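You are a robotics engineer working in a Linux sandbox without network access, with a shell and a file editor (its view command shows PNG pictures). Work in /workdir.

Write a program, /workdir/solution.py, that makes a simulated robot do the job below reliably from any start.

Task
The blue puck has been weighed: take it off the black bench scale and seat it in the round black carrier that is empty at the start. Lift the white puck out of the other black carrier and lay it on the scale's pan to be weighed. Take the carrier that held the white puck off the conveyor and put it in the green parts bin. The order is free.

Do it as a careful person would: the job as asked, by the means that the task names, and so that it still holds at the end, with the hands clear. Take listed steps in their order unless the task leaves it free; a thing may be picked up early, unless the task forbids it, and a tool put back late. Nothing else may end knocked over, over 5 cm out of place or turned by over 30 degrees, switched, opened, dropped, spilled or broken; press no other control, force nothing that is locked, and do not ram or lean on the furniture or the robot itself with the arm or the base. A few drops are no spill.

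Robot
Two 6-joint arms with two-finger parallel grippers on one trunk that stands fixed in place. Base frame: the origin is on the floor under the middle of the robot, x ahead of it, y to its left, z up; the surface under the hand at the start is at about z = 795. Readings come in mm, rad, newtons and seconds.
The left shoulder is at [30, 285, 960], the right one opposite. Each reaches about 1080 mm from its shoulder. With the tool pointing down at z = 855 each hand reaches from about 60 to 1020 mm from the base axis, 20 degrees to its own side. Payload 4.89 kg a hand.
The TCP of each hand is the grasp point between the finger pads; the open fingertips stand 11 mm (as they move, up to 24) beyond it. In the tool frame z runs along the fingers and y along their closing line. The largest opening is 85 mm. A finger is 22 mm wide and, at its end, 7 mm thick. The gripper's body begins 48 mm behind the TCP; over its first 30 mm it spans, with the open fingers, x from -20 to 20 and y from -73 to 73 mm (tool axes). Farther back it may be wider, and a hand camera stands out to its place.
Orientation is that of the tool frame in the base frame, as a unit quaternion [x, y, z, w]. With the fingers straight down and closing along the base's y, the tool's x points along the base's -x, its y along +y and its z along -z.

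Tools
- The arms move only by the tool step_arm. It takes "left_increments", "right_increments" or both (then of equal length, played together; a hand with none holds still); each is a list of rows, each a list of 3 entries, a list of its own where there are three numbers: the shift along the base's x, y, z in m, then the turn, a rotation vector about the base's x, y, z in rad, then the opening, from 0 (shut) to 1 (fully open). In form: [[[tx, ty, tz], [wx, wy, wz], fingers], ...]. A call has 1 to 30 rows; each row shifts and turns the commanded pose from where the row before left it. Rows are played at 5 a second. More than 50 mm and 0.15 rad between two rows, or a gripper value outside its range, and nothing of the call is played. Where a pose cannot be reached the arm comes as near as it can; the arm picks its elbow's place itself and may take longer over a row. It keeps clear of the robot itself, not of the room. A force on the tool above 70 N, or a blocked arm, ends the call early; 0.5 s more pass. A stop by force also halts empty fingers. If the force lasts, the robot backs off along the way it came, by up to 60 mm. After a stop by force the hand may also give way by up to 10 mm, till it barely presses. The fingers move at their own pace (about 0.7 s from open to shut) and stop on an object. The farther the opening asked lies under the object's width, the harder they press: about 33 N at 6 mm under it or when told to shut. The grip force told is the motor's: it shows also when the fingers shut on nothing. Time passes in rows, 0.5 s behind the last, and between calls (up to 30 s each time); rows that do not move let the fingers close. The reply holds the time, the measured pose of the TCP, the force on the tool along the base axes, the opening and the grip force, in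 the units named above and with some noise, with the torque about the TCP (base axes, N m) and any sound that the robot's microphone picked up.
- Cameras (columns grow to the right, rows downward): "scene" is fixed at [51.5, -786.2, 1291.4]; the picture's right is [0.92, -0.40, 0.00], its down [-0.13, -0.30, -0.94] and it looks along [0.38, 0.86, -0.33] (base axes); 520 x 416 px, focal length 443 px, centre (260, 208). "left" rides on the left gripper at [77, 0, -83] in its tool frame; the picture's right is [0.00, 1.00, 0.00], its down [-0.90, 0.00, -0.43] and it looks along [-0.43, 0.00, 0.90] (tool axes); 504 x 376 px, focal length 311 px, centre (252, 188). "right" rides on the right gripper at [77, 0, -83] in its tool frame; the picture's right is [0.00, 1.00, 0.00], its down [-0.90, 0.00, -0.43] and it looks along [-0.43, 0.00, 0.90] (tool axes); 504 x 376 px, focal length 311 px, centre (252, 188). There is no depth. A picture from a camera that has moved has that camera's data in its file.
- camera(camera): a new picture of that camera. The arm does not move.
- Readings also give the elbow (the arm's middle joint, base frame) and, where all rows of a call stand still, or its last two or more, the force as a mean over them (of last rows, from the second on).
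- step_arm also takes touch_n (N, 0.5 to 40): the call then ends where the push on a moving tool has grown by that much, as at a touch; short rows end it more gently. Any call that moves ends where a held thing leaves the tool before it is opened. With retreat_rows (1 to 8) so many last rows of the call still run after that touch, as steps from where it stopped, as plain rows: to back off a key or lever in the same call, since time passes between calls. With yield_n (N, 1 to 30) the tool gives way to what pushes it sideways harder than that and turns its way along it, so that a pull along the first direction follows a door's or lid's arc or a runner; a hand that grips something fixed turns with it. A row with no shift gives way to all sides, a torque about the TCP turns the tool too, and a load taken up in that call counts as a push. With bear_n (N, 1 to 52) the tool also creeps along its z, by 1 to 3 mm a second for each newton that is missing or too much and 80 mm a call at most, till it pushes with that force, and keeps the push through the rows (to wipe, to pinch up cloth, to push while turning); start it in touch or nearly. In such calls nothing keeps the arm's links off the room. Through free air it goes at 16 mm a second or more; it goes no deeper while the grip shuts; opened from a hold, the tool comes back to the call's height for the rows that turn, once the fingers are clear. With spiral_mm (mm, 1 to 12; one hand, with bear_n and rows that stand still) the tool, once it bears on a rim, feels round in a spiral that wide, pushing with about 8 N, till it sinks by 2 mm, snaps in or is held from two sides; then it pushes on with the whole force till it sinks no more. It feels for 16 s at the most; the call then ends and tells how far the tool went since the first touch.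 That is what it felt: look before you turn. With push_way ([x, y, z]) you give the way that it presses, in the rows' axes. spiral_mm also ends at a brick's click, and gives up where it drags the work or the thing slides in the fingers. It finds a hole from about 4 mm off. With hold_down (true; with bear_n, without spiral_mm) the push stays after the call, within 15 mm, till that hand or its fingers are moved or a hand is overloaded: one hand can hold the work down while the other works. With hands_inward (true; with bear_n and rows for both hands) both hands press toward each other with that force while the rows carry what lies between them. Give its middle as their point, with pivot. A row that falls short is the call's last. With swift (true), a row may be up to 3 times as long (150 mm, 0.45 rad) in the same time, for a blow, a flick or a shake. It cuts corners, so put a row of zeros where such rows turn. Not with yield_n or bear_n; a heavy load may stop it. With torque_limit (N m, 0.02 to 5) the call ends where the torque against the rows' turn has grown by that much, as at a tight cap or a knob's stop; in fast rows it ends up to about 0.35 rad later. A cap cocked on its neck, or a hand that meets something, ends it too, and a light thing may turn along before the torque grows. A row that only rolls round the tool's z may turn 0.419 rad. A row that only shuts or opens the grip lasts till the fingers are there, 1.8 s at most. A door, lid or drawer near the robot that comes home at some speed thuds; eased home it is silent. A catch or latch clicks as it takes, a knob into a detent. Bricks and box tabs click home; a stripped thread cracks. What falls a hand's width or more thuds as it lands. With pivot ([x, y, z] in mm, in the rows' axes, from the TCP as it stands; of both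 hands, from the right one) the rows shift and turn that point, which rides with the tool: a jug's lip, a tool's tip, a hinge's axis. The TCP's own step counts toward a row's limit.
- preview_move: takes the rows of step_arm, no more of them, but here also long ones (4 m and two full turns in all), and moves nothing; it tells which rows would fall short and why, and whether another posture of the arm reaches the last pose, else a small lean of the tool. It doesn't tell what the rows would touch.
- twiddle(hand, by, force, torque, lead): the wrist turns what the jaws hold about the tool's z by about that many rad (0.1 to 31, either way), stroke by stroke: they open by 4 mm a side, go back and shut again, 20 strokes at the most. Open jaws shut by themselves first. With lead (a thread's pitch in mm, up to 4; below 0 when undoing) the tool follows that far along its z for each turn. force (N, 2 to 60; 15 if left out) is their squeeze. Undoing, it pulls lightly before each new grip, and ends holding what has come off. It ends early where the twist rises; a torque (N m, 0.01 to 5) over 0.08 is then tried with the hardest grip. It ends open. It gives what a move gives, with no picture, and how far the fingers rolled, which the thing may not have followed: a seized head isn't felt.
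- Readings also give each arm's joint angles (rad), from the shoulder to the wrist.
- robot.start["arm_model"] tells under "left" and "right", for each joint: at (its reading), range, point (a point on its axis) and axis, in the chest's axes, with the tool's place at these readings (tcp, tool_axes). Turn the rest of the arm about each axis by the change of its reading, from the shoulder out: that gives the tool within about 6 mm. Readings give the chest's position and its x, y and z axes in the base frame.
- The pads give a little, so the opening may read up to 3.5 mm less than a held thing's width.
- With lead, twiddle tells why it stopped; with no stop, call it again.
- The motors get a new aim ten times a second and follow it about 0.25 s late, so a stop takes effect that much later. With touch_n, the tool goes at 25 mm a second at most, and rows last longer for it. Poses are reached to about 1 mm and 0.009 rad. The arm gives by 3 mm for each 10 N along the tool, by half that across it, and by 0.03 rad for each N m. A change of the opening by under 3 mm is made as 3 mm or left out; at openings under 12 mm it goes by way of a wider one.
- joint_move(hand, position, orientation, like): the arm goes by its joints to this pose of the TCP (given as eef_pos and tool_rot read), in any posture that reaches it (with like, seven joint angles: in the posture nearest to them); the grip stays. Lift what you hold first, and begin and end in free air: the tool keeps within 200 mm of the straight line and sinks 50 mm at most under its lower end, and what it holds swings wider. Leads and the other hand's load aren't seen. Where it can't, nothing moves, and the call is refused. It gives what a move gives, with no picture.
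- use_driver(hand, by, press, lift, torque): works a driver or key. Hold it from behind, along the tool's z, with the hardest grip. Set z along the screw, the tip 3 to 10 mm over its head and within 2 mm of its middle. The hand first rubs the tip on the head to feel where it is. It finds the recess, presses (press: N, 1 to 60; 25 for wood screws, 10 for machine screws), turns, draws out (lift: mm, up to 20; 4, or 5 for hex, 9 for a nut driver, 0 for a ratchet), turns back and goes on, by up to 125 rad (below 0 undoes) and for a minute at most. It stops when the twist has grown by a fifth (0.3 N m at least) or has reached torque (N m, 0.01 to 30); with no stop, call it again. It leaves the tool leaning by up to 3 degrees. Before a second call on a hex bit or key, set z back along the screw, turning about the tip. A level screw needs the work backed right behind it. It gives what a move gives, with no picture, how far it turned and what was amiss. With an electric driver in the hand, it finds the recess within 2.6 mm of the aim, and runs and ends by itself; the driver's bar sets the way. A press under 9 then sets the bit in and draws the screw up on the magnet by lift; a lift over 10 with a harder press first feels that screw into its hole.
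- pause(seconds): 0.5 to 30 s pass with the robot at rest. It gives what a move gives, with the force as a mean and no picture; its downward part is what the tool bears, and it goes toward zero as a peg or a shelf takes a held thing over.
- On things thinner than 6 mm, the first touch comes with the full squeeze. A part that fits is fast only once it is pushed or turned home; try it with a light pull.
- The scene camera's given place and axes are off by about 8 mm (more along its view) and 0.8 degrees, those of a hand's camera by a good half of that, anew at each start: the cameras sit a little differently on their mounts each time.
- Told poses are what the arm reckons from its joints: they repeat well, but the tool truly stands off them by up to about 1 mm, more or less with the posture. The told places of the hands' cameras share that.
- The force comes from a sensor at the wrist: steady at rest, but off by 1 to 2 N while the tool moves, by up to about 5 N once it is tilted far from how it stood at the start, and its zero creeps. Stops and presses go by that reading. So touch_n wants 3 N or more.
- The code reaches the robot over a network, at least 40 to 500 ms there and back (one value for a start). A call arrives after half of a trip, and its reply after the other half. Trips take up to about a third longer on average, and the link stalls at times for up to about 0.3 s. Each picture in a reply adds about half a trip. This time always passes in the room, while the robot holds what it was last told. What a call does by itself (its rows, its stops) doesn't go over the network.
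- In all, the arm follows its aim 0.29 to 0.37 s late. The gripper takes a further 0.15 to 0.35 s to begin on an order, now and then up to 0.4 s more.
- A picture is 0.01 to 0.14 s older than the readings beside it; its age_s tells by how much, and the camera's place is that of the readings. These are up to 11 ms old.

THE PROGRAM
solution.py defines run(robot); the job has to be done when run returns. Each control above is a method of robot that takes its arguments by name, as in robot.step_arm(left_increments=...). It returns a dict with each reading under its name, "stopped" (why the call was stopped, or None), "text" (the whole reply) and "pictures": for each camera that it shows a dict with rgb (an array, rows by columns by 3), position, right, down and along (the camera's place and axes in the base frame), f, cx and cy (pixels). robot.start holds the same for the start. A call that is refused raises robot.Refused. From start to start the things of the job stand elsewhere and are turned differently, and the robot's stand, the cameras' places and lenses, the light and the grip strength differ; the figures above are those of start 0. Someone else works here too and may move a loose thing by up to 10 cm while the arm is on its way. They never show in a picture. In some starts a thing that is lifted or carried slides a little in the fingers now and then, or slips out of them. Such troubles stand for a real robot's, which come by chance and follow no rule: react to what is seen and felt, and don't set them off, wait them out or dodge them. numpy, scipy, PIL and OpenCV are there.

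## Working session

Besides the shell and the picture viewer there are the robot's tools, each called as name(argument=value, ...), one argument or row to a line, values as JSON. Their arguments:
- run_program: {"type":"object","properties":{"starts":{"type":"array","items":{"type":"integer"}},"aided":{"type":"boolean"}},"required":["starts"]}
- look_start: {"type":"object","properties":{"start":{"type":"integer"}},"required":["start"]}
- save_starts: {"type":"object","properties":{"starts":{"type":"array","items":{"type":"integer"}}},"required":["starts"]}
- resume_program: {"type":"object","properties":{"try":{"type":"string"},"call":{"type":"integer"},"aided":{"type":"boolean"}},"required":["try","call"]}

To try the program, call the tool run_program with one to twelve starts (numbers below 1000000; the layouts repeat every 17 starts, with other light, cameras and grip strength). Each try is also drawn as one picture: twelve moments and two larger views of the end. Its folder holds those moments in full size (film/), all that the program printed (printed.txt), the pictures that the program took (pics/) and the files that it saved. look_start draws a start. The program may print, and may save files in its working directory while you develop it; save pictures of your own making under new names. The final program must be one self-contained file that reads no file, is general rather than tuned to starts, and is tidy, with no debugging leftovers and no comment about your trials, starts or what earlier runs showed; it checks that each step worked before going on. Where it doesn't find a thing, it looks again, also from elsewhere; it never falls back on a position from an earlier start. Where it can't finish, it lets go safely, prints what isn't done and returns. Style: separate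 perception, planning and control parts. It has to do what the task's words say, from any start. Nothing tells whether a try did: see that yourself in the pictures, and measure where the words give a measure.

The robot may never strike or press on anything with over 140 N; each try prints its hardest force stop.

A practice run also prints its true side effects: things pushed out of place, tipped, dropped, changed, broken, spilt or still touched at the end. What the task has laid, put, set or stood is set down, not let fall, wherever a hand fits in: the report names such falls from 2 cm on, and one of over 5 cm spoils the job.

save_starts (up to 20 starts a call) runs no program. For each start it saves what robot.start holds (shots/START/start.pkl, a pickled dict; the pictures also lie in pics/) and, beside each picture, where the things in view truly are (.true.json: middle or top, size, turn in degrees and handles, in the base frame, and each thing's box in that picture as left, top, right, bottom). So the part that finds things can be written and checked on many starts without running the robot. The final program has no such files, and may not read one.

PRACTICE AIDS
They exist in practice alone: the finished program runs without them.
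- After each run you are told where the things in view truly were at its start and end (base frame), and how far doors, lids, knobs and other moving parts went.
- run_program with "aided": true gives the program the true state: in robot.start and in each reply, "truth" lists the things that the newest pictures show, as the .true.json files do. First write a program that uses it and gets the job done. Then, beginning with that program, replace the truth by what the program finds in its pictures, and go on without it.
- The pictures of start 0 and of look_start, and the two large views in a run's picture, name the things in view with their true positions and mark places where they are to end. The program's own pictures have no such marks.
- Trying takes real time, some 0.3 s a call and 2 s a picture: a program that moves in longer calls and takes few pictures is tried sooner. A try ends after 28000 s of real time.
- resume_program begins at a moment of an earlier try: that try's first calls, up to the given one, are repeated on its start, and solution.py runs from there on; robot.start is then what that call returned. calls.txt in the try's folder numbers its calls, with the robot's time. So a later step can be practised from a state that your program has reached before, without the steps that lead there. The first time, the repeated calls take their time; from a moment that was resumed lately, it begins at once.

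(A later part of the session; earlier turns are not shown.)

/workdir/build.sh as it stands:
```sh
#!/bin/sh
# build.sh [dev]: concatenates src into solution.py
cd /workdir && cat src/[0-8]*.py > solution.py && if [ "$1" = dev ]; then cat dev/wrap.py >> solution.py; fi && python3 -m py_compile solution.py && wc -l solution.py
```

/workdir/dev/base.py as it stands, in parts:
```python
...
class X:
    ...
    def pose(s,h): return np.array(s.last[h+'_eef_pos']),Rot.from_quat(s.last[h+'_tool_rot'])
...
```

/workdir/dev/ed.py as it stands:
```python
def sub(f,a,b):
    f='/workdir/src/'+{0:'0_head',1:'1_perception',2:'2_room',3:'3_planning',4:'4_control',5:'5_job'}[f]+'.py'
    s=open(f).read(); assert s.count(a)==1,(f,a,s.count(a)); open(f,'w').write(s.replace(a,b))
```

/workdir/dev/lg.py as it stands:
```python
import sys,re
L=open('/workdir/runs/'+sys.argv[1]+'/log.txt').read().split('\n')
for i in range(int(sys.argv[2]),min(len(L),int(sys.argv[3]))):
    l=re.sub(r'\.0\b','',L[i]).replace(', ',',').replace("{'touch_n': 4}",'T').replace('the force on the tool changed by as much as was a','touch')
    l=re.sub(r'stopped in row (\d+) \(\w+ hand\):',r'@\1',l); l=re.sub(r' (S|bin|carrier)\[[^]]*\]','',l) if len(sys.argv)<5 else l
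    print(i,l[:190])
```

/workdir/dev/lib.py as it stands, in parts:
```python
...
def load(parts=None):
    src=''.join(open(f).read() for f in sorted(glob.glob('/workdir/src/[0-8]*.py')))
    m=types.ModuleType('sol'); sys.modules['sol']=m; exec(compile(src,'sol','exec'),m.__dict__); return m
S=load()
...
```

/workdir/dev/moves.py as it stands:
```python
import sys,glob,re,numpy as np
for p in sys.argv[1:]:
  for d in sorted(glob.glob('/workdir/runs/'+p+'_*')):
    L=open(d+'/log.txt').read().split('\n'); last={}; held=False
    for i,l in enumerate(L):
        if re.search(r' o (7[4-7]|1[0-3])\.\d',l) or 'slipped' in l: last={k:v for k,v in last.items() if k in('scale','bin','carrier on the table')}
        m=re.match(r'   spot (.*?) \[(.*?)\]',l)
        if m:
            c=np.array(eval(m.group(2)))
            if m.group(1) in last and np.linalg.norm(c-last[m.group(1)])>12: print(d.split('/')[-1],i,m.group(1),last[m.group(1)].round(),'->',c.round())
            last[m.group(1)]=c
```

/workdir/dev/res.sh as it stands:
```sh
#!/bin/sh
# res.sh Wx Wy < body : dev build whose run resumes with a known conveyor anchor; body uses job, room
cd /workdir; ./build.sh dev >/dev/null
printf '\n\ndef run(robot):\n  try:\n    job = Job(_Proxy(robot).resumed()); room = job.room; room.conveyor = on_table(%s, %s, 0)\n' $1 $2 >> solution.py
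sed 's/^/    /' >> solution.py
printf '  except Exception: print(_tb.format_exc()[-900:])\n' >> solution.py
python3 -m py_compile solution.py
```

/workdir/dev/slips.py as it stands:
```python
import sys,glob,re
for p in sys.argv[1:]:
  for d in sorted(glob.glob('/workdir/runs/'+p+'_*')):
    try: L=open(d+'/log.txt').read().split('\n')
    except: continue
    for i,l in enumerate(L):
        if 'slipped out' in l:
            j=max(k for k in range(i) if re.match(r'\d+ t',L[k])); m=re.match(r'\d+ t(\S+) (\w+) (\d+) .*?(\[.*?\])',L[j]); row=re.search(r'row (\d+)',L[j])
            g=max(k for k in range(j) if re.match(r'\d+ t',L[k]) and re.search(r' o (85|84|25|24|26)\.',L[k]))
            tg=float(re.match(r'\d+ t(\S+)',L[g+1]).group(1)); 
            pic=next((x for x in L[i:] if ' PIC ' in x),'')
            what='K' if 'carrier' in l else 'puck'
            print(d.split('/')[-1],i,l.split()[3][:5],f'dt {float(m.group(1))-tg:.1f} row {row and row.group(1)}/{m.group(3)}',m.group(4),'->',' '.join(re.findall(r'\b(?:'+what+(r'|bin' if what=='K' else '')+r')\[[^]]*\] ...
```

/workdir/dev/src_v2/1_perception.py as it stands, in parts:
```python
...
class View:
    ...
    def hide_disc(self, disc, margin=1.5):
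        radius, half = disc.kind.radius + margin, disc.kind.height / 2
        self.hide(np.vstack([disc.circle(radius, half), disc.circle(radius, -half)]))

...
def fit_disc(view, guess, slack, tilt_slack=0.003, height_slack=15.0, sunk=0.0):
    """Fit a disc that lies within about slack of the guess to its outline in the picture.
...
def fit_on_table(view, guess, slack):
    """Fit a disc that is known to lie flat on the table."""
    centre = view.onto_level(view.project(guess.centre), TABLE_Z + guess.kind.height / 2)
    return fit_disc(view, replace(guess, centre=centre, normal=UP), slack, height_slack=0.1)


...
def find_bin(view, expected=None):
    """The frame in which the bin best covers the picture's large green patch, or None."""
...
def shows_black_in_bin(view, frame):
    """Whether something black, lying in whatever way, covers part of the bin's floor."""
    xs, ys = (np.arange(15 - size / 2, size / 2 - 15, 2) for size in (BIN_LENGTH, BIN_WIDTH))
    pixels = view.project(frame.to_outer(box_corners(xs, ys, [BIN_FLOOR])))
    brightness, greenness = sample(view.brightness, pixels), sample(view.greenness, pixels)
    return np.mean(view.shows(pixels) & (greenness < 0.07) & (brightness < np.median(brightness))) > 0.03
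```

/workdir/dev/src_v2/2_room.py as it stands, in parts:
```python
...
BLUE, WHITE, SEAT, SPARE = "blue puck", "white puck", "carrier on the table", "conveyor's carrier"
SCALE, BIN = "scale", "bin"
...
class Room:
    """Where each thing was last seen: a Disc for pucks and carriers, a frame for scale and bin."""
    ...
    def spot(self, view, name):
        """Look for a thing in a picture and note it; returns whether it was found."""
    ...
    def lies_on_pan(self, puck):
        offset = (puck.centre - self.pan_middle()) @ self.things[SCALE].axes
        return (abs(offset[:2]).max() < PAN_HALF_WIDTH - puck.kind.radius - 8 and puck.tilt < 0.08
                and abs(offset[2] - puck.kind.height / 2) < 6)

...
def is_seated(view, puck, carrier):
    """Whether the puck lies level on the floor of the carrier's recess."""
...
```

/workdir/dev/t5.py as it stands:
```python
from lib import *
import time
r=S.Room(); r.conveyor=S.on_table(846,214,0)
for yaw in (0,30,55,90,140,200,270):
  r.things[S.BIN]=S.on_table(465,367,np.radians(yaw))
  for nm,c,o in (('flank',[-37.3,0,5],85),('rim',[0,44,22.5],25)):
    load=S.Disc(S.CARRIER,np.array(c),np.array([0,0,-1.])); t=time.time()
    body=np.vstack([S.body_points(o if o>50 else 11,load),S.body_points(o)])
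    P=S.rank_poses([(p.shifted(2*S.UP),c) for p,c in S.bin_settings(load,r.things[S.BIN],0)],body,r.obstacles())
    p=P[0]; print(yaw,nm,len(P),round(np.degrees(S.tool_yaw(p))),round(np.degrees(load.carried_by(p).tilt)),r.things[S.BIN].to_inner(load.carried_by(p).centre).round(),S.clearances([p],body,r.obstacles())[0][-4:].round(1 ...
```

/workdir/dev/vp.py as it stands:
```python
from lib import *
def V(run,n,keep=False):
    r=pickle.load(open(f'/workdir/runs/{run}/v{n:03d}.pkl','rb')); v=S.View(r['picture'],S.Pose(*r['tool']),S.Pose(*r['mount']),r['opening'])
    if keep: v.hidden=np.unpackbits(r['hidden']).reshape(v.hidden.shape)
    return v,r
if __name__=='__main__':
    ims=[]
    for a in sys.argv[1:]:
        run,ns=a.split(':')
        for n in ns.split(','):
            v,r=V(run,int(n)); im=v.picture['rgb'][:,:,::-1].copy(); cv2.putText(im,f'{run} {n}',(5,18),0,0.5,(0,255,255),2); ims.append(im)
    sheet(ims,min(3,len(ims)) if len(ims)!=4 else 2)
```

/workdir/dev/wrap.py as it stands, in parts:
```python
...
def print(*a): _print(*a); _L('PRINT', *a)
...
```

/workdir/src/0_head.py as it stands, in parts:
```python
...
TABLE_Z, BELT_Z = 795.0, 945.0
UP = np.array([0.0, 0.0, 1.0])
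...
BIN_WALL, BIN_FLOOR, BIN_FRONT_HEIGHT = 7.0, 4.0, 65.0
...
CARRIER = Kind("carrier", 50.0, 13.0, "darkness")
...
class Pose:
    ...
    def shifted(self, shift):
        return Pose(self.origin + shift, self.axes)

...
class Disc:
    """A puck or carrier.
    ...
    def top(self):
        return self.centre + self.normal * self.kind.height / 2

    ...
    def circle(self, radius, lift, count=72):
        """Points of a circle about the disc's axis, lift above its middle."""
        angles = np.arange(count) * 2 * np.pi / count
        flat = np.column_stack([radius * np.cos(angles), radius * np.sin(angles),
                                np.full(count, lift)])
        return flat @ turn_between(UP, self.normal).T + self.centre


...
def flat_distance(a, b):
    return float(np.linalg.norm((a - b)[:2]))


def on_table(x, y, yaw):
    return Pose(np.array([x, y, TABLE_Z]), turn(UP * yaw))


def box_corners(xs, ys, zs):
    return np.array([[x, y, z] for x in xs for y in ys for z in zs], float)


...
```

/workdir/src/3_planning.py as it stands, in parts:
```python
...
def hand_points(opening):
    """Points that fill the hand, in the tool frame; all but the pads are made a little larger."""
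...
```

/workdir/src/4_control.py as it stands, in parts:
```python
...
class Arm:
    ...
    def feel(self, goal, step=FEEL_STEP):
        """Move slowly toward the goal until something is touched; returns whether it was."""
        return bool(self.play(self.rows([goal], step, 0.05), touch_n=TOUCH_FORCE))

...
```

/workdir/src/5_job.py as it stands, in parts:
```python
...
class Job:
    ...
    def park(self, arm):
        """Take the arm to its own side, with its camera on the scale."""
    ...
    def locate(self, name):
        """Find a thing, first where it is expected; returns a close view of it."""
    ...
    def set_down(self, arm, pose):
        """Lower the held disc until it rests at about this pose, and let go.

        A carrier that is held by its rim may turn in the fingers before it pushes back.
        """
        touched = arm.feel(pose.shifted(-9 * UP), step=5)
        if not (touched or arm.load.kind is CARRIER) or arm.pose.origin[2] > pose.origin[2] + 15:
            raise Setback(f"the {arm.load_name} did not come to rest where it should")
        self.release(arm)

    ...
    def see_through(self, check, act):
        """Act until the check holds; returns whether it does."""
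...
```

```bash
cd /workdir; d=$(ls runs | tail -1); python3 dev/lg.py $d 8 70 | grep -v preview | sed 's/puck\[[^]]*\]//g' | cut -c1-170
```

```text
8 11 PIC 2 left [348.4,274,1179.9]  |   K[650,206,801]180 K[428,-229,801]
9    spot scale None 0.4s
10 13 t275.6 left 7  [566.7,55.3,1179.3] yaw 0 tip 0 F [0.1,-0.3,-0.7] o 85.1 
11 14 PIC 3 left [566.7,55.1,1179.3]  |   K[650,206,801]180 K[428,-229,801]
12    spot scale None 0.4s
13 16 t280.3 left 14  [523,276.3,1213.6] yaw -90 tip 29 F [0.4,-1.2,-0.3] o 85.1 
14 18 t284.2 right 14  [232.8,-350.1,1177.5] yaw 0 tip 0 F [0.4,0.8,0.9] o 84.9 
15 19 PIC 4 right [230.7,-350.2,1177.1]  |   K[650,206,801]180 K[428,-229,801]
16    spot scale None 0.5s
17 21 t288.2 right 8  [575.8,-400.1,1177] yaw 0 tip 0 F [-0.8,0.7,0.4] o 84.9 
18 22 PIC 5 right [573.4,-400.1,1177]  |   K[650,206,801]180
19    spot scale None 0.4s
20 24 t293.1 right 14  [520.7,-343.4,1214] yaw 90 tip 29 F [-0.1,-0.1,-0.1] o 84.9 
21 26 t297.9 left 14  [568.7,402.6,1177.7] yaw 0 tip 1 F [-0.3,-0.5,-0.5] o 85.1 
22 27 PIC 6 left [568.6,402.3,1177.7]  |   K[650,206,801]180 K[428,-229,801]
23    spot scale None 0.4s
24 29 t302.9 left 11  [228.1,55.9,1179] yaw 0 tip 0 F [0,-0.3,-0.4] o 85.1 
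25 30 PIC 7 left [228.1,55.4,1178.5]  |   K[650,206,801]180 K[428,-229,801]
26    spot scale [512.8,-34.3,795] yaw 0 0.4s
27 32 t307.1 left 7  [485.7,-30,1100.9] yaw 0 tip 0 F [0.4,-0.5,-0.9] o 85.1 
28 33 PIC 8 left [485.5,-30.2,1100.6]  |   K[650,206,801]180 K[428,-229,801]
29    spot scale [516.8,-34.8,795] yaw -0.1 0.4s
30 35 t312.6 left 14  [520.3,277.2,1213.5] yaw -90 tip 29 F [0.1,-1.1,-0.4] o 85.1 
31 37 t316.6 right 14  [373.7,-220.2,1177.6] yaw 0 tip 0 F [-0.4,0,0.5] o 84.9 
32 38 PIC 9 right [371.6,-220.4,1177.5]  |   K[650,206,801]180 K[428,-229,801]
33    spot bin None 0.0s
34 40 t320.9 right 14  [519.3,-340.2,1212.1] yaw 90 tip 29 F [-1.4,0.3,0] o 84.9 
35 42 t325 left 14  [349.1,274.1,1179.5] yaw 0 tip 0 F [0.3,-0.8,-0.7] o 85.1 
36 43 PIC 10 left [349.2,273.6,1179.3]  |   K[650,206,801]180 K[428,-229,801]
37    spot bin [467.8,373.3,795] yaw 54.9 0.3s
38 45 t327.6 left 3  [427.8,378,1191] yaw 0 tip 1 F [0.1,-0.9,-0.5] o 85.1 
39 46 PIC 11 left [427.7,377.9,1191]  |   K[650,206,801]180 K[428,-229,801]
40    spot bin [463.4,367.2,795] yaw 55.5 0.1s
41 48 t331.9 left 9  [696.5,210.8,1008.2] yaw 0 tip 0 F [-0.3,-0.1,-0.6] o 85.1 
42 49 PIC 12 left [696.3,210.5,1008.1]  |   K[650,206,801]180 K[428,-229,801]
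43    spot conveyor's carrier [647.6,205.8,801.9] tilt 0 sup 1.00 0.8s
44 51 t335.5 left 2  [644,208.9,1009.3] yaw 0 tip 0 F [0.2,-0.3,-0.7] o 85.1 
45 52 PIC 13 left [643.7,208.7,1009.1]  |   K[650,206,801]180 K[428,-229,801]
46    spot conveyor's carrier [647.9,205.5,799.9] tilt 0 sup 1.00 0.0s
47 54 t338.7 left 8  [423.3,371.2,1190.4] yaw 0 tip 0 F [0.1,-0.5,-0.6] o 85.1 
48 55 PIC 14 left [423.5,370.7,1190.3]  |   K[650,206,801]180 K[428,-229,801]
49    spot bin [462.7,367.7,795] yaw 55.4 0.2s
50 56 t341.4 left 1  [423.5,371,1190.4] yaw 0 tip 0 F [-0.2,-0.4,-0.6] o 24.8 
51 58 t344.9 left 12  [610.2,228.2,860.2] yaw 60 tip 0 F [-0.3,-0.7,-0.5] o 24.8 
52 59 PIC 15 left [610.1,228.6,859.9]  |   K[650,206,801]180 K[428,-229,801]
53    spot conveyor's carrier [649.3,205.8,800.5] tilt 0 sup 0.93 0.0s
54 60 t346.4 left 1  [611.6,227.1,859.9] yaw 60 tip 0 F [0,-0.4,-0.6] o 24.8 
55 61 t349.6 left 13 T [611.3,228,831.6] yaw 60 tip 0 F [0.4,-0.4,0.1] o 24.8 @12 touch
56 PRINT Setback: the fingers met something on their way down to the conveyor's carrier.
57 62 t350.7 left 1  [611.2,228,851.6] yaw 60 tip 0 F [-0.4,-0.8,-0.9] o 24.8 
58 64 t353.7 left 9  [645.5,209.3,1007.7] yaw 0 tip 0 F [-0.6,-0.2,-1] o 24.8 
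59 65 t355.6 left 1  [645.8,209.7,1007.6] yaw 0 tip 0 F [-0.3,-0.5,-1.1] o 84.9 
60 66 PIC 16 left [645.8,209.6,1007.4]  |   K[650,206,801]180 K[428,-229,801]
61    spot conveyor's carrier [648.1,205.6,800.1] tilt 0 sup 1.00 0.0s
62 68 t358.7 left 8  [422.5,372.2,1190.1] yaw 0 tip 0 F [0.3,-0.7,-0.9] o 84.9 
63 69 PIC 17 left [422.6,371.9,1189.9]  |   K[650,206,801]180 K[428,-229,801]
64    spot bin [463.1,367,795] yaw 55.4 0.2s
65 71 t362.7 left 11  [605.2,206.4,840.1] yaw 0 tip 0 F [-0.1,-0.5,-0.2] o 84.9 
66 72 PIC 18 left [605.4,206.4,840]  |   K[650,206,801]180 K[428,-229,801]
67    spot conveyor's carrier [650.1,205.7,799.8] tilt 0 sup 0.96 0.0s
68 73 t364.2 left 1  [606.9,205.4,840.4] yaw 0 tip 0 F [-0.2,-0.6,-0.8] o 84.9 
69 74 t367.8 left 14 T [606.8,205.5,805.9] yaw 0 tip 0 F [0.2,-0.7,0.3] o 85.1 @14 touch
```

```bash
cd /workdir; python3 dev/lg.py 022_start4 70 100 | grep -v preview | sed 's/puck\[[^]]*\]//g' | cut -c1-170; cd dev; python3 vp.py 022_start4:18,19,20,21,1,3
```

```text
70 75 t369.5 left 4  [616.8,206,806.1] yaw 0 tip 0 F [-1.2,-0.6,-0.4] o 85.1 
71 76 t370.9 left 1  [616.8,206,806.4] yaw 0 tip 0 F [-0.2,0,-0.1] o 84.9 
72 77 t372.1 left 2  [616.7,205.5,826.3] yaw 0 tip 0 F [-0.3,-0.5,-2.5] o 84.9 
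73 79 t378.8 left 21  [442.3,381.5,957.4] yaw -35 tip 0 F [-0.3,-0.9,-1.9] o 84.9 
74 80 PIC 19 left [441.9,381,956.3] held [-37.4,0.4,6.1] tilt 0 sup 0.85 |   K[472,361,952]180 K[428,-229,801]
75    spot bin [467,366.1,795] yaw 55.4 0.2s
76 81 t386.7 left 30 T [442.4,381.8,810.5] yaw -34 tip 0 F [0,-0.2,0.7] o 84.9 @30 touch
77 82 t388.3 left 1  [442.4,381.7,810.5] yaw -34 tip 1 F [-0.3,-0.4,-0.4] o 85.1 
78 83 t390 left 4  [438.1,384.1,844.6] yaw -34 tip 1 F [0,-0.6,-1.3] o 85.1 
79 85 t392.7 left 7  [469.7,364.9,1011.5] yaw 0 tip 0 F [0.6,-0.8,-1.2] o 85.1 
80 86 PIC 20 left [469.5,364.8,1011.3]  |   K[473,361,805]180 K[428,-229,801]
81    spot conveyor's carrier [471.2,360.9,805.3] tilt 0 sup 1.00 0.0s
82 88 t395.3 left 5  [428,370.6,1190.4] yaw 0 tip 0 F [-0.4,-0.2,-1.2] o 85.1 
83 89 PIC 21 left [428.1,370.3,1190.3]  |   K[473,361,805]180 K[428,-229,801]
84    spot bin [463.1,367.7,795] yaw 55.1 0.2s
85 PRINT True
86 91 t399.8 left 14  [520,278.2,1213] yaw -90 tip 28 F [0.6,-0.6,-0.2] o 85.1 
87 
```

View /workdir/dev/z.png

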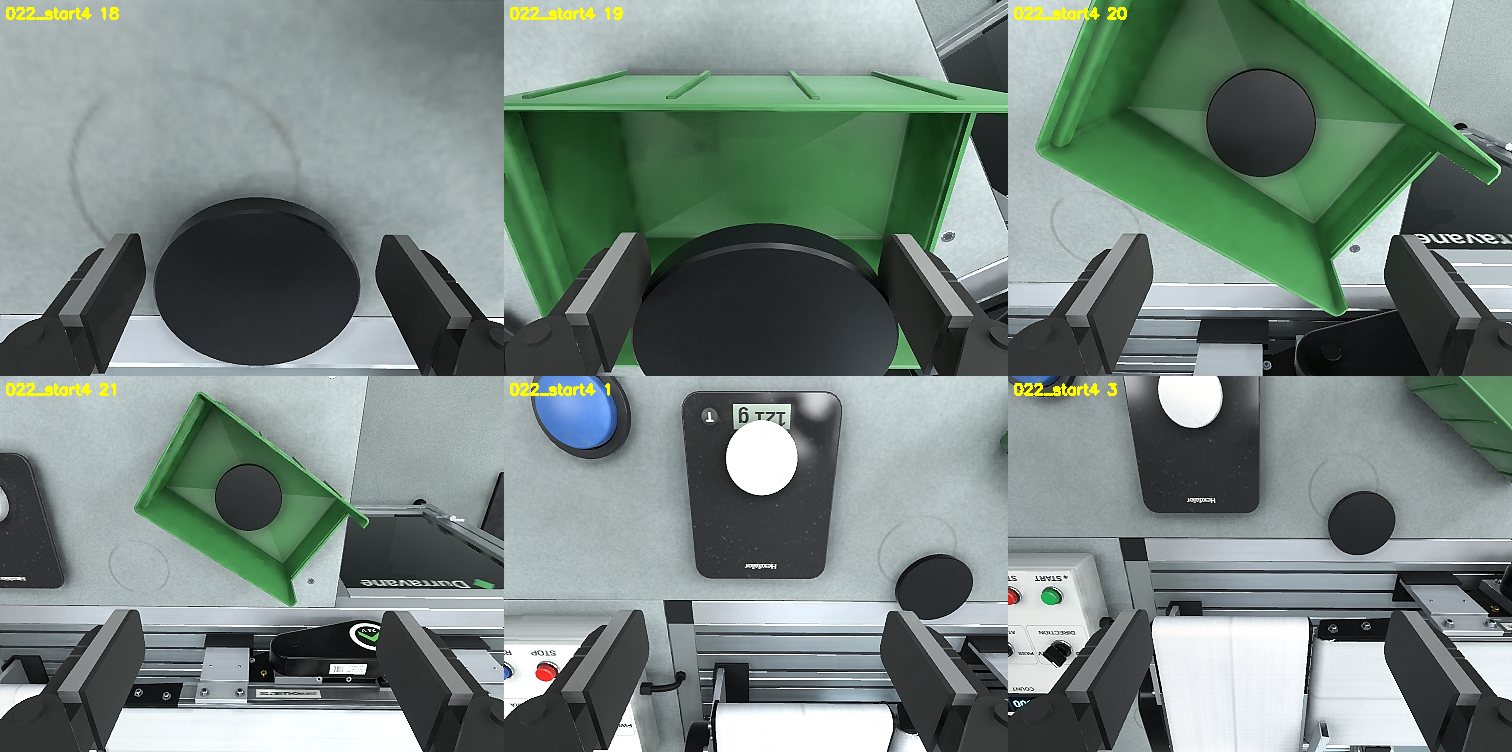

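```bash
cd /workdir/dev; python3 - <<'E'
from ed import sub
sub(0,'import islice, product','import combinations, islice, product')
sub(0,'''def fingertip_reach(''','''def box_edges(xs, ys, zs, spacing):
    """Points along a box's edges, at most spacing apart."""
    return np.vstack([np.linspace(a, b, int(np.linalg.norm(b - a) // spacing) + 2)
                      for a, b in combinations(box_corners(xs, ys, zs), 2) if np.sum(a != b) == 1])


def fingertip_reach(''')
sub(3,'''"""Points that fill the hand, in the tool frame; all but the pads are made a little larger."""''','''"""Points that outline the hand, in the tool frame; all but the pads are made a little larger."""''')
sub(3,'''    return np.vstack([box_corners(*(np.linspace(a, b, int(abs(b - a) // 18) + 2) for a, b in box))
                      for box in boxes])
''','''    return np.vstack([box_edges(*box, spacing=BIN_WALL - 2.5) for box in boxes])
''')
sub(3,'''    points = [hand_points(round(opening))]
    if load is not None:
        points += [load.circle(load.kind.radius * share, side * load.kind.height / 2, 24)
                   for share in (1, 0.5) for side in (-1, 1)]
    return np.vstack(points)
''','''    hand = hand_points(round(opening))
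    return hand if load is None else np.vstack([hand, load.corners])
''')
sub(5,'''        self.locate(WHITE)
        if self.room.things[WHITE].lowest > BELT_Z - 30:
            return False
        self.locate(SCALE)
        return self.room.lies_on_pan(self.room.things[WHITE]) and WHITE not in self.fallen
''','''        self.locate(WHITE)
        if WHITE in self.fallen or not self.room.lies_on_pan(self.room.things[WHITE]):
            return False
        self.locate(SCALE)
        return self.room.lies_on_pan(self.room.things[WHITE])
''')
E
python3 t5.py; python3 -c "
from lib import *; print(len(S.hand_points(85)))"
```

```text
0 flank 60 -90 17 [-15.  -8.  27.] [ 7.2 11.5 18.  50. ] 0.76
0 rim 9 90 13 [-30.   4.  24.] [ 2.6  5.4 30.3 63.6] 0.7
30 flank 60 -60 17 [-0. -8. 27.] [ 7.2 11.5 33.  35.9] 0.71
30 rim 9 -60 13 [ 0. -4. 24.] [ 5.4  2.6 18.5 60.3] 0.71
55 flank 30 -35 17 [15. -8. 27.] [ 7.2 11.5 48.  21. ] 0.7
55 rim 4 -35 13 [ 0. -4. 24.] [ 5.4  2.6 18.5 60.3] 0.7
90 flank 30 0 17 [15. -8. 27.] [ 7.2 11.5 48.  21. ] 0.74
90 rim 4 0 13 [15. -4. 24.] [ 5.4  2.6 33.5 45.3] 0.7
140 flank 60 50 17 [15. -8. 27.] [ 7.2 11.5 48.  21. ] 0.95
140 rim 9 50 13 [15. -4. 24.] [ 5.4  2.6 33.5 45.3] 0.95
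200 flank 60 -70 17 [-0.  8. 27.] [11.5  7.2 33.  35.9] 0.7
200 rim 9 -70 13 [-15.   4.  24.] [ 2.6  5.4 45.3 49. ] 0.7
270 flank 30 0 17 [-15.   8.  27.] [11.5  7.2 18.  50. ] 0.71
270 rim 5 0 13 [-30.   4.  24.] [ 2.6  5.4 30.3 63.6] 0.72
1404
```

```bash
cd /workdir/dev; python3 - <<'E'
from ed import sub
sub(3,'np.radians([0, 5, 9, 13]), np.radians([0, 4, 8])','np.radians([9, 13, 17]), np.radians([0, 4, 8])')
E
python3 t5.py | head -4; cd ..; for d in runs/019*; do grep -h "touch_n" $d/log.txt | tail -1 | sed "s/{'touch_n': 4.0}//" | cut -c1-120; done
```

```text
0 flank 70 90 17 [-15.   8.  27.] [11.5  7.2 18.  50. ] 0.82
0 rim 27 90 17 [-30.   4.  27.] [ 5.8  6.9 28.  69.7] 0.76
30 flank 70 -60 17 [-0. -8. 27.] [ 7.2 11.5 33.  35.9] 0.52
30 rim 27 -60 17 [30. -4. 27.] [ 6.9  5.8 55.  30.8] 0.52
92 t142.3 left 1  [385.8, 320.8, 844.2] yaw 46 tip 12 F [0.4, 1.5, 4.5] o 11.5 
114 t146.8 left 30  [433.7, 133.2, 849.4] yaw 55 tip 13 F [0.1, 0.7, -1.6] o 11.6 stopped in row 30 (left hand): the for
93 t145.8 left 30  [496.5, 419.5, 849.5] yaw -72 tip 13 F [0.4, 1.4, 1.3] o 11.3 stopped in row 30 (left hand): the forc
99 t115.8 left 2  [527.8, 405.7, 847.0] yaw 21 tip 13 F [-0.2, -0.1, -0.8] o 11.2 stopped in row 2 (left hand): the forc
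90 t125.5 left 30  [282.1, 137.6, 847.7] yaw 37 tip 12 F [0.3, -0.4, 0.4] o 11.2 stopped in row 30 (left hand): the forc
109 t148.7 left 30  [326.5, 234.0, 849.7] yaw 5 tip 13 F [-0.7, 0.4, -0.8] o 11.1 stopped in row 30 (left hand): the for
92 t136.6 left 1  [489.9, 325.2, 842.4] yaw -37 tip 13 F [-0.7, 0.8, 1.0] o 0.0 stopped in row 1 (left hand): the held t
91 t132.2 left 30  [432.1, 283.1, 848.2] yaw 18 tip 13 F [0.2, -0.5, -1.6] o 11.2 stopped in row 30 (left hand): the for
112 t156.5 left 1  [499.3, 117.6, 846.2] yaw 17 tip 13 F [0.0, -0.2, 0.1] o 0.0 stopped in row 1 (left hand): the held t
95 t131.3 left 1  [471.0, 372.9, 843.0] yaw -34 tip 12 F [0.1, 0.5, 3.4] o 11.6 
159 t203.9 left 30  [484.1, 398.9, 849.6] yaw 6 tip 12 F [0.0, -0.3, -1.3] o 12.0 stopped in row 30 (left hand): the for
97 t114.6 left 30  [495.3, 161.6, 848.6] yaw 57 tip 12 F [-1.6, 0.1, -0.7] o 11.2 stopped in row 30 (left hand): the for
```

```bash
cd /workdir/dev; python3 - <<'E'
from ed import sub
sub(5,'''        A carrier that is held by its rim may turn in the fingers before it pushes back.
        """
        touched = arm.feel(pose.shifted(-9 * UP), step=5)
        if not (touched or arm.load.kind is CARRIER) or arm.pose.origin[2] > pose.origin[2] + 15:
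''','''        A carrier, held off its middle, may turn in the fingers before it pushes back.
        """
        yields = arm.load.kind is CARRIER
        touched = arm.feel(pose.shifted((-4 if yields else -9) * UP), step=5)
        if not (touched or yields) or arm.pose.origin[2] > pose.origin[2] + 15:
''')
E
cat > t6.py <<'E'
from vp import *
import re
# shows_black_in_bin and is_seated over logged pictures
out=[]
for f in sorted(glob.glob('/workdir/runs/0[01][89]_*/v*.pkl'))+sorted(glob.glob('/workdir/runs/022*/v*.pkl')):
    run,n=f.split('/')[-2],int(f[-7:-4])
    if run.startswith('009'): continue
    v,r=V(run,n); T=r['truth']
    if r['opening']<84: continue
    b=[t for t in T if t['name']=='parts bin']; K=[t for t in T if t['name']=='puck carrier']; P=[t for t in T if t['name']=='puck']
    if b and abs(v.tool.origin[2]-1188)<15 and np.linalg.norm(v.tool.origin[:2]+[40,0]-b[0]['centre'][:2])<25:
        fr=S.find_bin(v)
        if fr is None: print(run,n,'no bin'); continue
        inside=any(np.linalg.norm(np.array(k['centre'][:2])-b[0]['centre'][:2])<70 for k in K)
        got=S.shows_black_in_bin(v,fr); out.append(('bin',inside,bool(got)))
        if got!=inside: print(run,n,'bin',inside,got)
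    for k in K:
        for p in P:
            d=np.linalg.norm(np.array(k['centre'][:2])-p['centre'][:2])
            if d<20 and k['centre'][2]<810 and 950<v.tool.origin[2]<1000 and np.linalg.norm(v.tool.origin[:2]-p['centre'][:2])<30:
                room=S.Room(); room.things[S.SEAT]=S.Disc(S.CARRIER,np.array(k['centre'])+[.5,.5,0],S.UP); room.things[S.BLUE]=S.Disc(S.BLUE_PUCK,np.array(p['centre'])+[.5,.5,0],S.UP)
                if not room.spot(v,S.BLUE): print(run,n,'no blue'); continue
                got=S.is_seated(v,room.things[S.BLUE],room.things[S.SEAT]); true=p['tilt']<1 and p['centre'][2]<813.5
                out.append(('seat',true,bool(got)))
                if got!=true or not true: print(run,n,'seat',true,got,p['centre'],p['tilt'],k['centre'])
import collections; print(collections.Counter(out))
E
python3 t6.py
```

```text
008_start1 12 seat False False [451.0, -214.0, 816.0] 5 [451.0, -212.0, 801.0]
019_start20 27 seat True False [483.0, -321.0, 812.0] 0 [483.0, -320.0, 801.0]
Counter({('seat', True, True): 69, ('bin', True, True): 39, ('bin', False, False): 27, ('seat', False, False): 1, ('seat', True, False): 1})
```

```bash
cd /workdir/dev; cat > t7.py <<'E'
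from vp import *
from dataclasses import replace
rows=[]
for f in sorted(glob.glob('/workdir/runs/0[01][89]_*/v*.pkl')):
    run,n=f.split('/')[-2],int(f[-7:-4])
    if run.startswith('009'): continue
    v,r=V(run,n); T=r['truth']
    if r['opening']<84: continue
    K=[t for t in T if t['name']=='puck carrier']; P=[t for t in T if t['name']=='puck']
    for k in K:
        for p in P:
            d=np.linalg.norm(np.array(k['centre'][:2])-p['centre'][:2])
            if d<20 and k['centre'][2]<810 and 950<v.tool.origin[2]<1000 and np.linalg.norm(v.tool.origin[:2]-p['centre'][:2])<30:
                room=S.Room(); room.things[S.SEAT]=S.Disc(S.CARRIER,np.array(k['centre'])+[.5,.5,0],S.UP); room.things[S.BLUE]=S.Disc(S.BLUE_PUCK,np.array(p['centre'])+[.5,.5,0],S.UP)
                room.spot(v,S.BLUE); puck=S.fit_disc(v,room.things[S.BLUE],slack=3,tilt_slack=0.05,sunk=5); v.hide_disc(puck); c=S.fit_on_table(v,room.things[S.SEAT],4)
                rows.append((c.support,S.flat_distance(puck.centre,c.centre),d,puck.top[2]-19-(c.top[2]-5),np.degrees(puck.tilt),puck.support))
                if rows[-1][1]>1.9 or rows[-1][3]>0.8 or c.support<0.85: print(run,n,np.round(rows[-1],2))
R=np.array(rows); print(R.mean(0).round(2),R.std(0).round(2),R.min(0).round(2),R.max(0).round(2))
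E
python3 t7.py
```

```text
008_start1 12 [1.   2.38 2.   3.98 2.57 1.  ]
008_start1 15 [1.   0.69 0.   1.67 1.38 1.  ]
008_start1 29 [1.   0.57 0.   1.45 1.05 1.  ]
008_start5 10 [1.   0.45 0.   1.57 0.67 0.97]
008_start5 22 [0.99 0.3  0.   0.97 0.89 0.97]
008_start6 8 [1.   0.24 1.   1.93 1.01 1.  ]
008_start6 30 [1.   0.28 1.   1.73 0.59 0.97]
008_start9 8 [1.   1.46 1.41 1.08 1.32 1.  ]
008_start9 22 [1.   1.41 1.41 0.8  0.87 1.  ]
019_start11 9 [1.   1.45 1.   1.63 1.34 1.  ]
019_start11 10 [1.   1.15 1.   1.19 0.99 0.94]
019_start11 22 [1.   1.4  1.   1.44 1.15 0.99]
019_start11 23 [0.99 1.13 1.   1.44 0.46 0.93]
019_start14 25 [1.   1.28 0.   1.09 1.06 1.  ]
019_start18 10 [1.   0.25 0.   1.43 0.59 0.97]
019_start18 22 [0.99 0.21 0.   1.13 0.77 0.96]
019_start18 23 [1.   0.29 0.   1.5  0.8  1.  ]
019_start19 10 [1.   0.76 0.   1.   0.81 0.96]
019_start19 22 [1.   1.12 0.   1.78 1.16 1.  ]
019_start19 23 [1.   0.82 0.   1.25 0.7  0.93]
019_start20 14 [1.   0.46 1.   1.05 0.89 1.  ]
019_start20 26 [1.   0.43 1.   1.11 1.62 0.96]
019_start20 27 [1.   0.75 1.   2.34 0.95 1.  ]
[1.   0.72 0.47 0.52 0.89 0.98] [0.   0.45 0.59 0.86 0.38 0.02] [ 0.99  0.12  0.   -1.25  0.08  0.93] [1.   2.38 2.   3.98 2.57 1.  ]
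```

```bash
cd /workdir/dev; python3 - <<'E'
from ed import sub
sub(2,'''    return carrier.support > 0.6 and flat_distance(puck.centre, carrier.centre) < 2.5 and rise < 2.0
''','''    return carrier.support > 0.6 and flat_distance(puck.centre, carrier.centre) + max(rise, 0) < 3.6
''')
sub(2,'''"""Whether the puck lies level on the floor of the carrier's recess."""''','''"""Whether the puck lies in the carrier's recess; caught on the rim it is higher and off centre."""''')
E
cd ..; dev/res.sh 846 214 <<'E'
room.things[SCALE] = on_table(520, -35, 0); room.things[BIN] = on_table(465, 367, 0.96); job.grips[SPARE].reverse()
room.things[SEAT] = Disc(CARRIER, np.array([428., -229, 801.5]), UP); room.things[SPARE] = Disc(CARRIER, np.array([650., 206, 801.5]), UP)
print(job.see_through(job.spare_is_in_bin, job.bin_spare))
job.park(job.left)
E
```

```text
(no output)
```

resume_program(
  try="018_start4",
  call=192,
  aided=true,
)

```text
start 4: the program ran to its end; ended at 304 s after 33 calls; force stops 0; side effects: none; picture: runs/023_start4/film.png
truly, at the start (base frame, mm): puck middle [538.0, -35.0, 822.0], turned -90.0 degrees; carrier top [428.0, -229.0, 803.0], turned 11.0 degrees; puck middle [846.0, 214.0, 963.0], turned -90.0 degrees; bench scale pan top [538.0, -35.0, 813.0], turned -90.0 degrees; puck carrier middle [846.0, 214.0, 952.0], turned -90.0 degrees; good bin top [465.0, 367.0, 799.0], turned 145.0 degrees; parts bin middle [465.0, 367.0, 857.0], turned 145.0 degrees; bench scale tare button middle [434.0, -90.0, 814.0], slid to -0.0 (shut 0.0, open 2.0)
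truly, at the end (base frame, mm): puck middle [428.0, -229.0, 812.0], turned -90.0 degrees; carrier top [428.0, -229.0, 803.0], turned 11.0 degrees; puck middle [475.0, -35.0, 822.0], turned -90.0 degrees; bench scale pan top [538.0, -35.0, 813.0], turned -90.0 degrees; puck carrier middle [483.0, 372.0, 805.0], turned -126.0 degrees; good bin top [465.0, 367.0, 799.0], turned 145.0 degrees; parts bin middle [465.0, 367.0, 857.0], turned 145.0 degrees; stop button middle [739.0, -317.0, 874.0], slid to -0.0 (shut 0.0, open 4.0); reset button middle [739.0, -379.0, 874.0], slid to -0.0 (shut 0.0, open 4.0); start button middle [739.0, -255.0, 874.0], slid to -0.0 (shut 0.0, open 4.0); jog button middle [739.0, -441.0, 874.0], slid to -0.0 (shut 0.0, open 4.0); read button middle [739.0, -503.0, 874.0], slid to -0.0 (shut 0.0, open 4.0); puck carrier middle [428.0, -229.0, 801.0], turned 11.0 degrees
truly, parts that move: bench scale tare button slides from 0 (shut) to 2 (open) mm: -0 at the start, -0 to -0 on the way, -0 at the end; stop button slides from 0 (shut) to 4 (open) mm: -0 at the start, -0 to -0 on the way, -0 at the end; reset button slides from 0 (shut) to 4 (open) mm: -0 at the start, -0 to -0 on the way, -0 at the end; start button slides from 0 (shut) to 4 (open) mm: -0 at the start, -0 to -0 on the way, -0 at the end; jog button slides from 0 (shut) to 4 (open) mm: -0 at the start, -0 to -0 on the way, -0 at the end; read button slides from 0 (shut) to 4 (open) mm: -0 at the start, -0 to -0 on the way, -0 at the end
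True
```

```bash
cd /workdir; d=$(ls runs | tail -1); python3 dev/lg.py $d 8 70 | grep -v preview | sed 's/puck\[[^]]*\]//g' | cut -c1-170
```

```text
8 11 PIC 2 left [604.2,206.4,841.3]  |   K[650,206,801]180 K[428,-229,801]
9    spot conveyor's carrier [649.8,205.6,800] tilt 0 sup 0.93 0.0s
10 12 t266.4 left 1  [606.8,205,840.5] yaw 0 tip 0 F [0.2,-0.2,-0.6] o 85.1 
11 13 t270 left 14 T [606.4,205.3,805.7] yaw 0 tip 0 F [0.1,-1,0.3] o 85.1 @14 touch
12 14 t271.6 left 4  [617,205.2,806] yaw 0 tip 0 F [-0.4,-0.8,0.1] o 85.1 
13 15 t273.3 left 1  [617,205.2,806.2] yaw 0 tip 0 F [-0.9,-0.4,0.9] o 85.1 
14 16 t274.6 left 2  [616.5,205.2,826.3] yaw 0 tip 0 F [0.1,-0.8,-2.1] o 85.1 
15 18 t283.1 left 28  [453.2,392.8,974.5] yaw -35 tip 13 F [0.1,-0.9,-3] o 85.1 
16 19 PIC 3 left [452.3,392.3,974.1] held [-37,0.3,5.8] tilt 0 sup 0.85 |   K[481,373,962]167 K[428,-229,801]
17    spot bin [464,367.1,795] yaw 54.8 0.1s
18 20 t290.5 left 30 T [452.7,393.2,827.7] yaw -35 tip 13 F [-0.1,-0.5,-1.9] o 85.1 
19 21 t292.2 left 1  [452.7,393.2,827.7] yaw -35 tip 13 F [0.3,-0.6,-1.6] o 85.1 
20 22 t293.9 left 4  [448.3,395.8,862.7] yaw -35 tip 13 F [-0.1,-0.6,-2.2] o 85.1 
21 24 t296.9 left 8  [479.4,376.4,1021.3] yaw 0 tip 0 F [-0.1,-0.5,-0.2] o 85.1 
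22 25 PIC 4 left [479.5,375.8,1021.1]  |   K[483,372,805]180 K[428,-229,801]
23    spot conveyor's carrier [481.3,371.7,805.4] tilt 0 sup 1.00 0.0s
24 27 t299.3 left 4  [424.3,371.5,1190.4] yaw 0 tip 0 F [-0.2,-0.7,-0.9] o 85.1 
25 28 PIC 5 left [424.3,371.5,1190]  |   K[483,372,805]180 K[428,-229,801]
26    spot bin [463,367.3,795] yaw 55.2 0.2s
27 PRINT True
28 30 t303.9 left 14  [524.3,277.2,1213.3] yaw -90 tip 29 F [0.5,-1.2,0] o 85.1 
29 
```

```bash
cd /workdir; ./build.sh dev
```

```text
1457 solution.py
```

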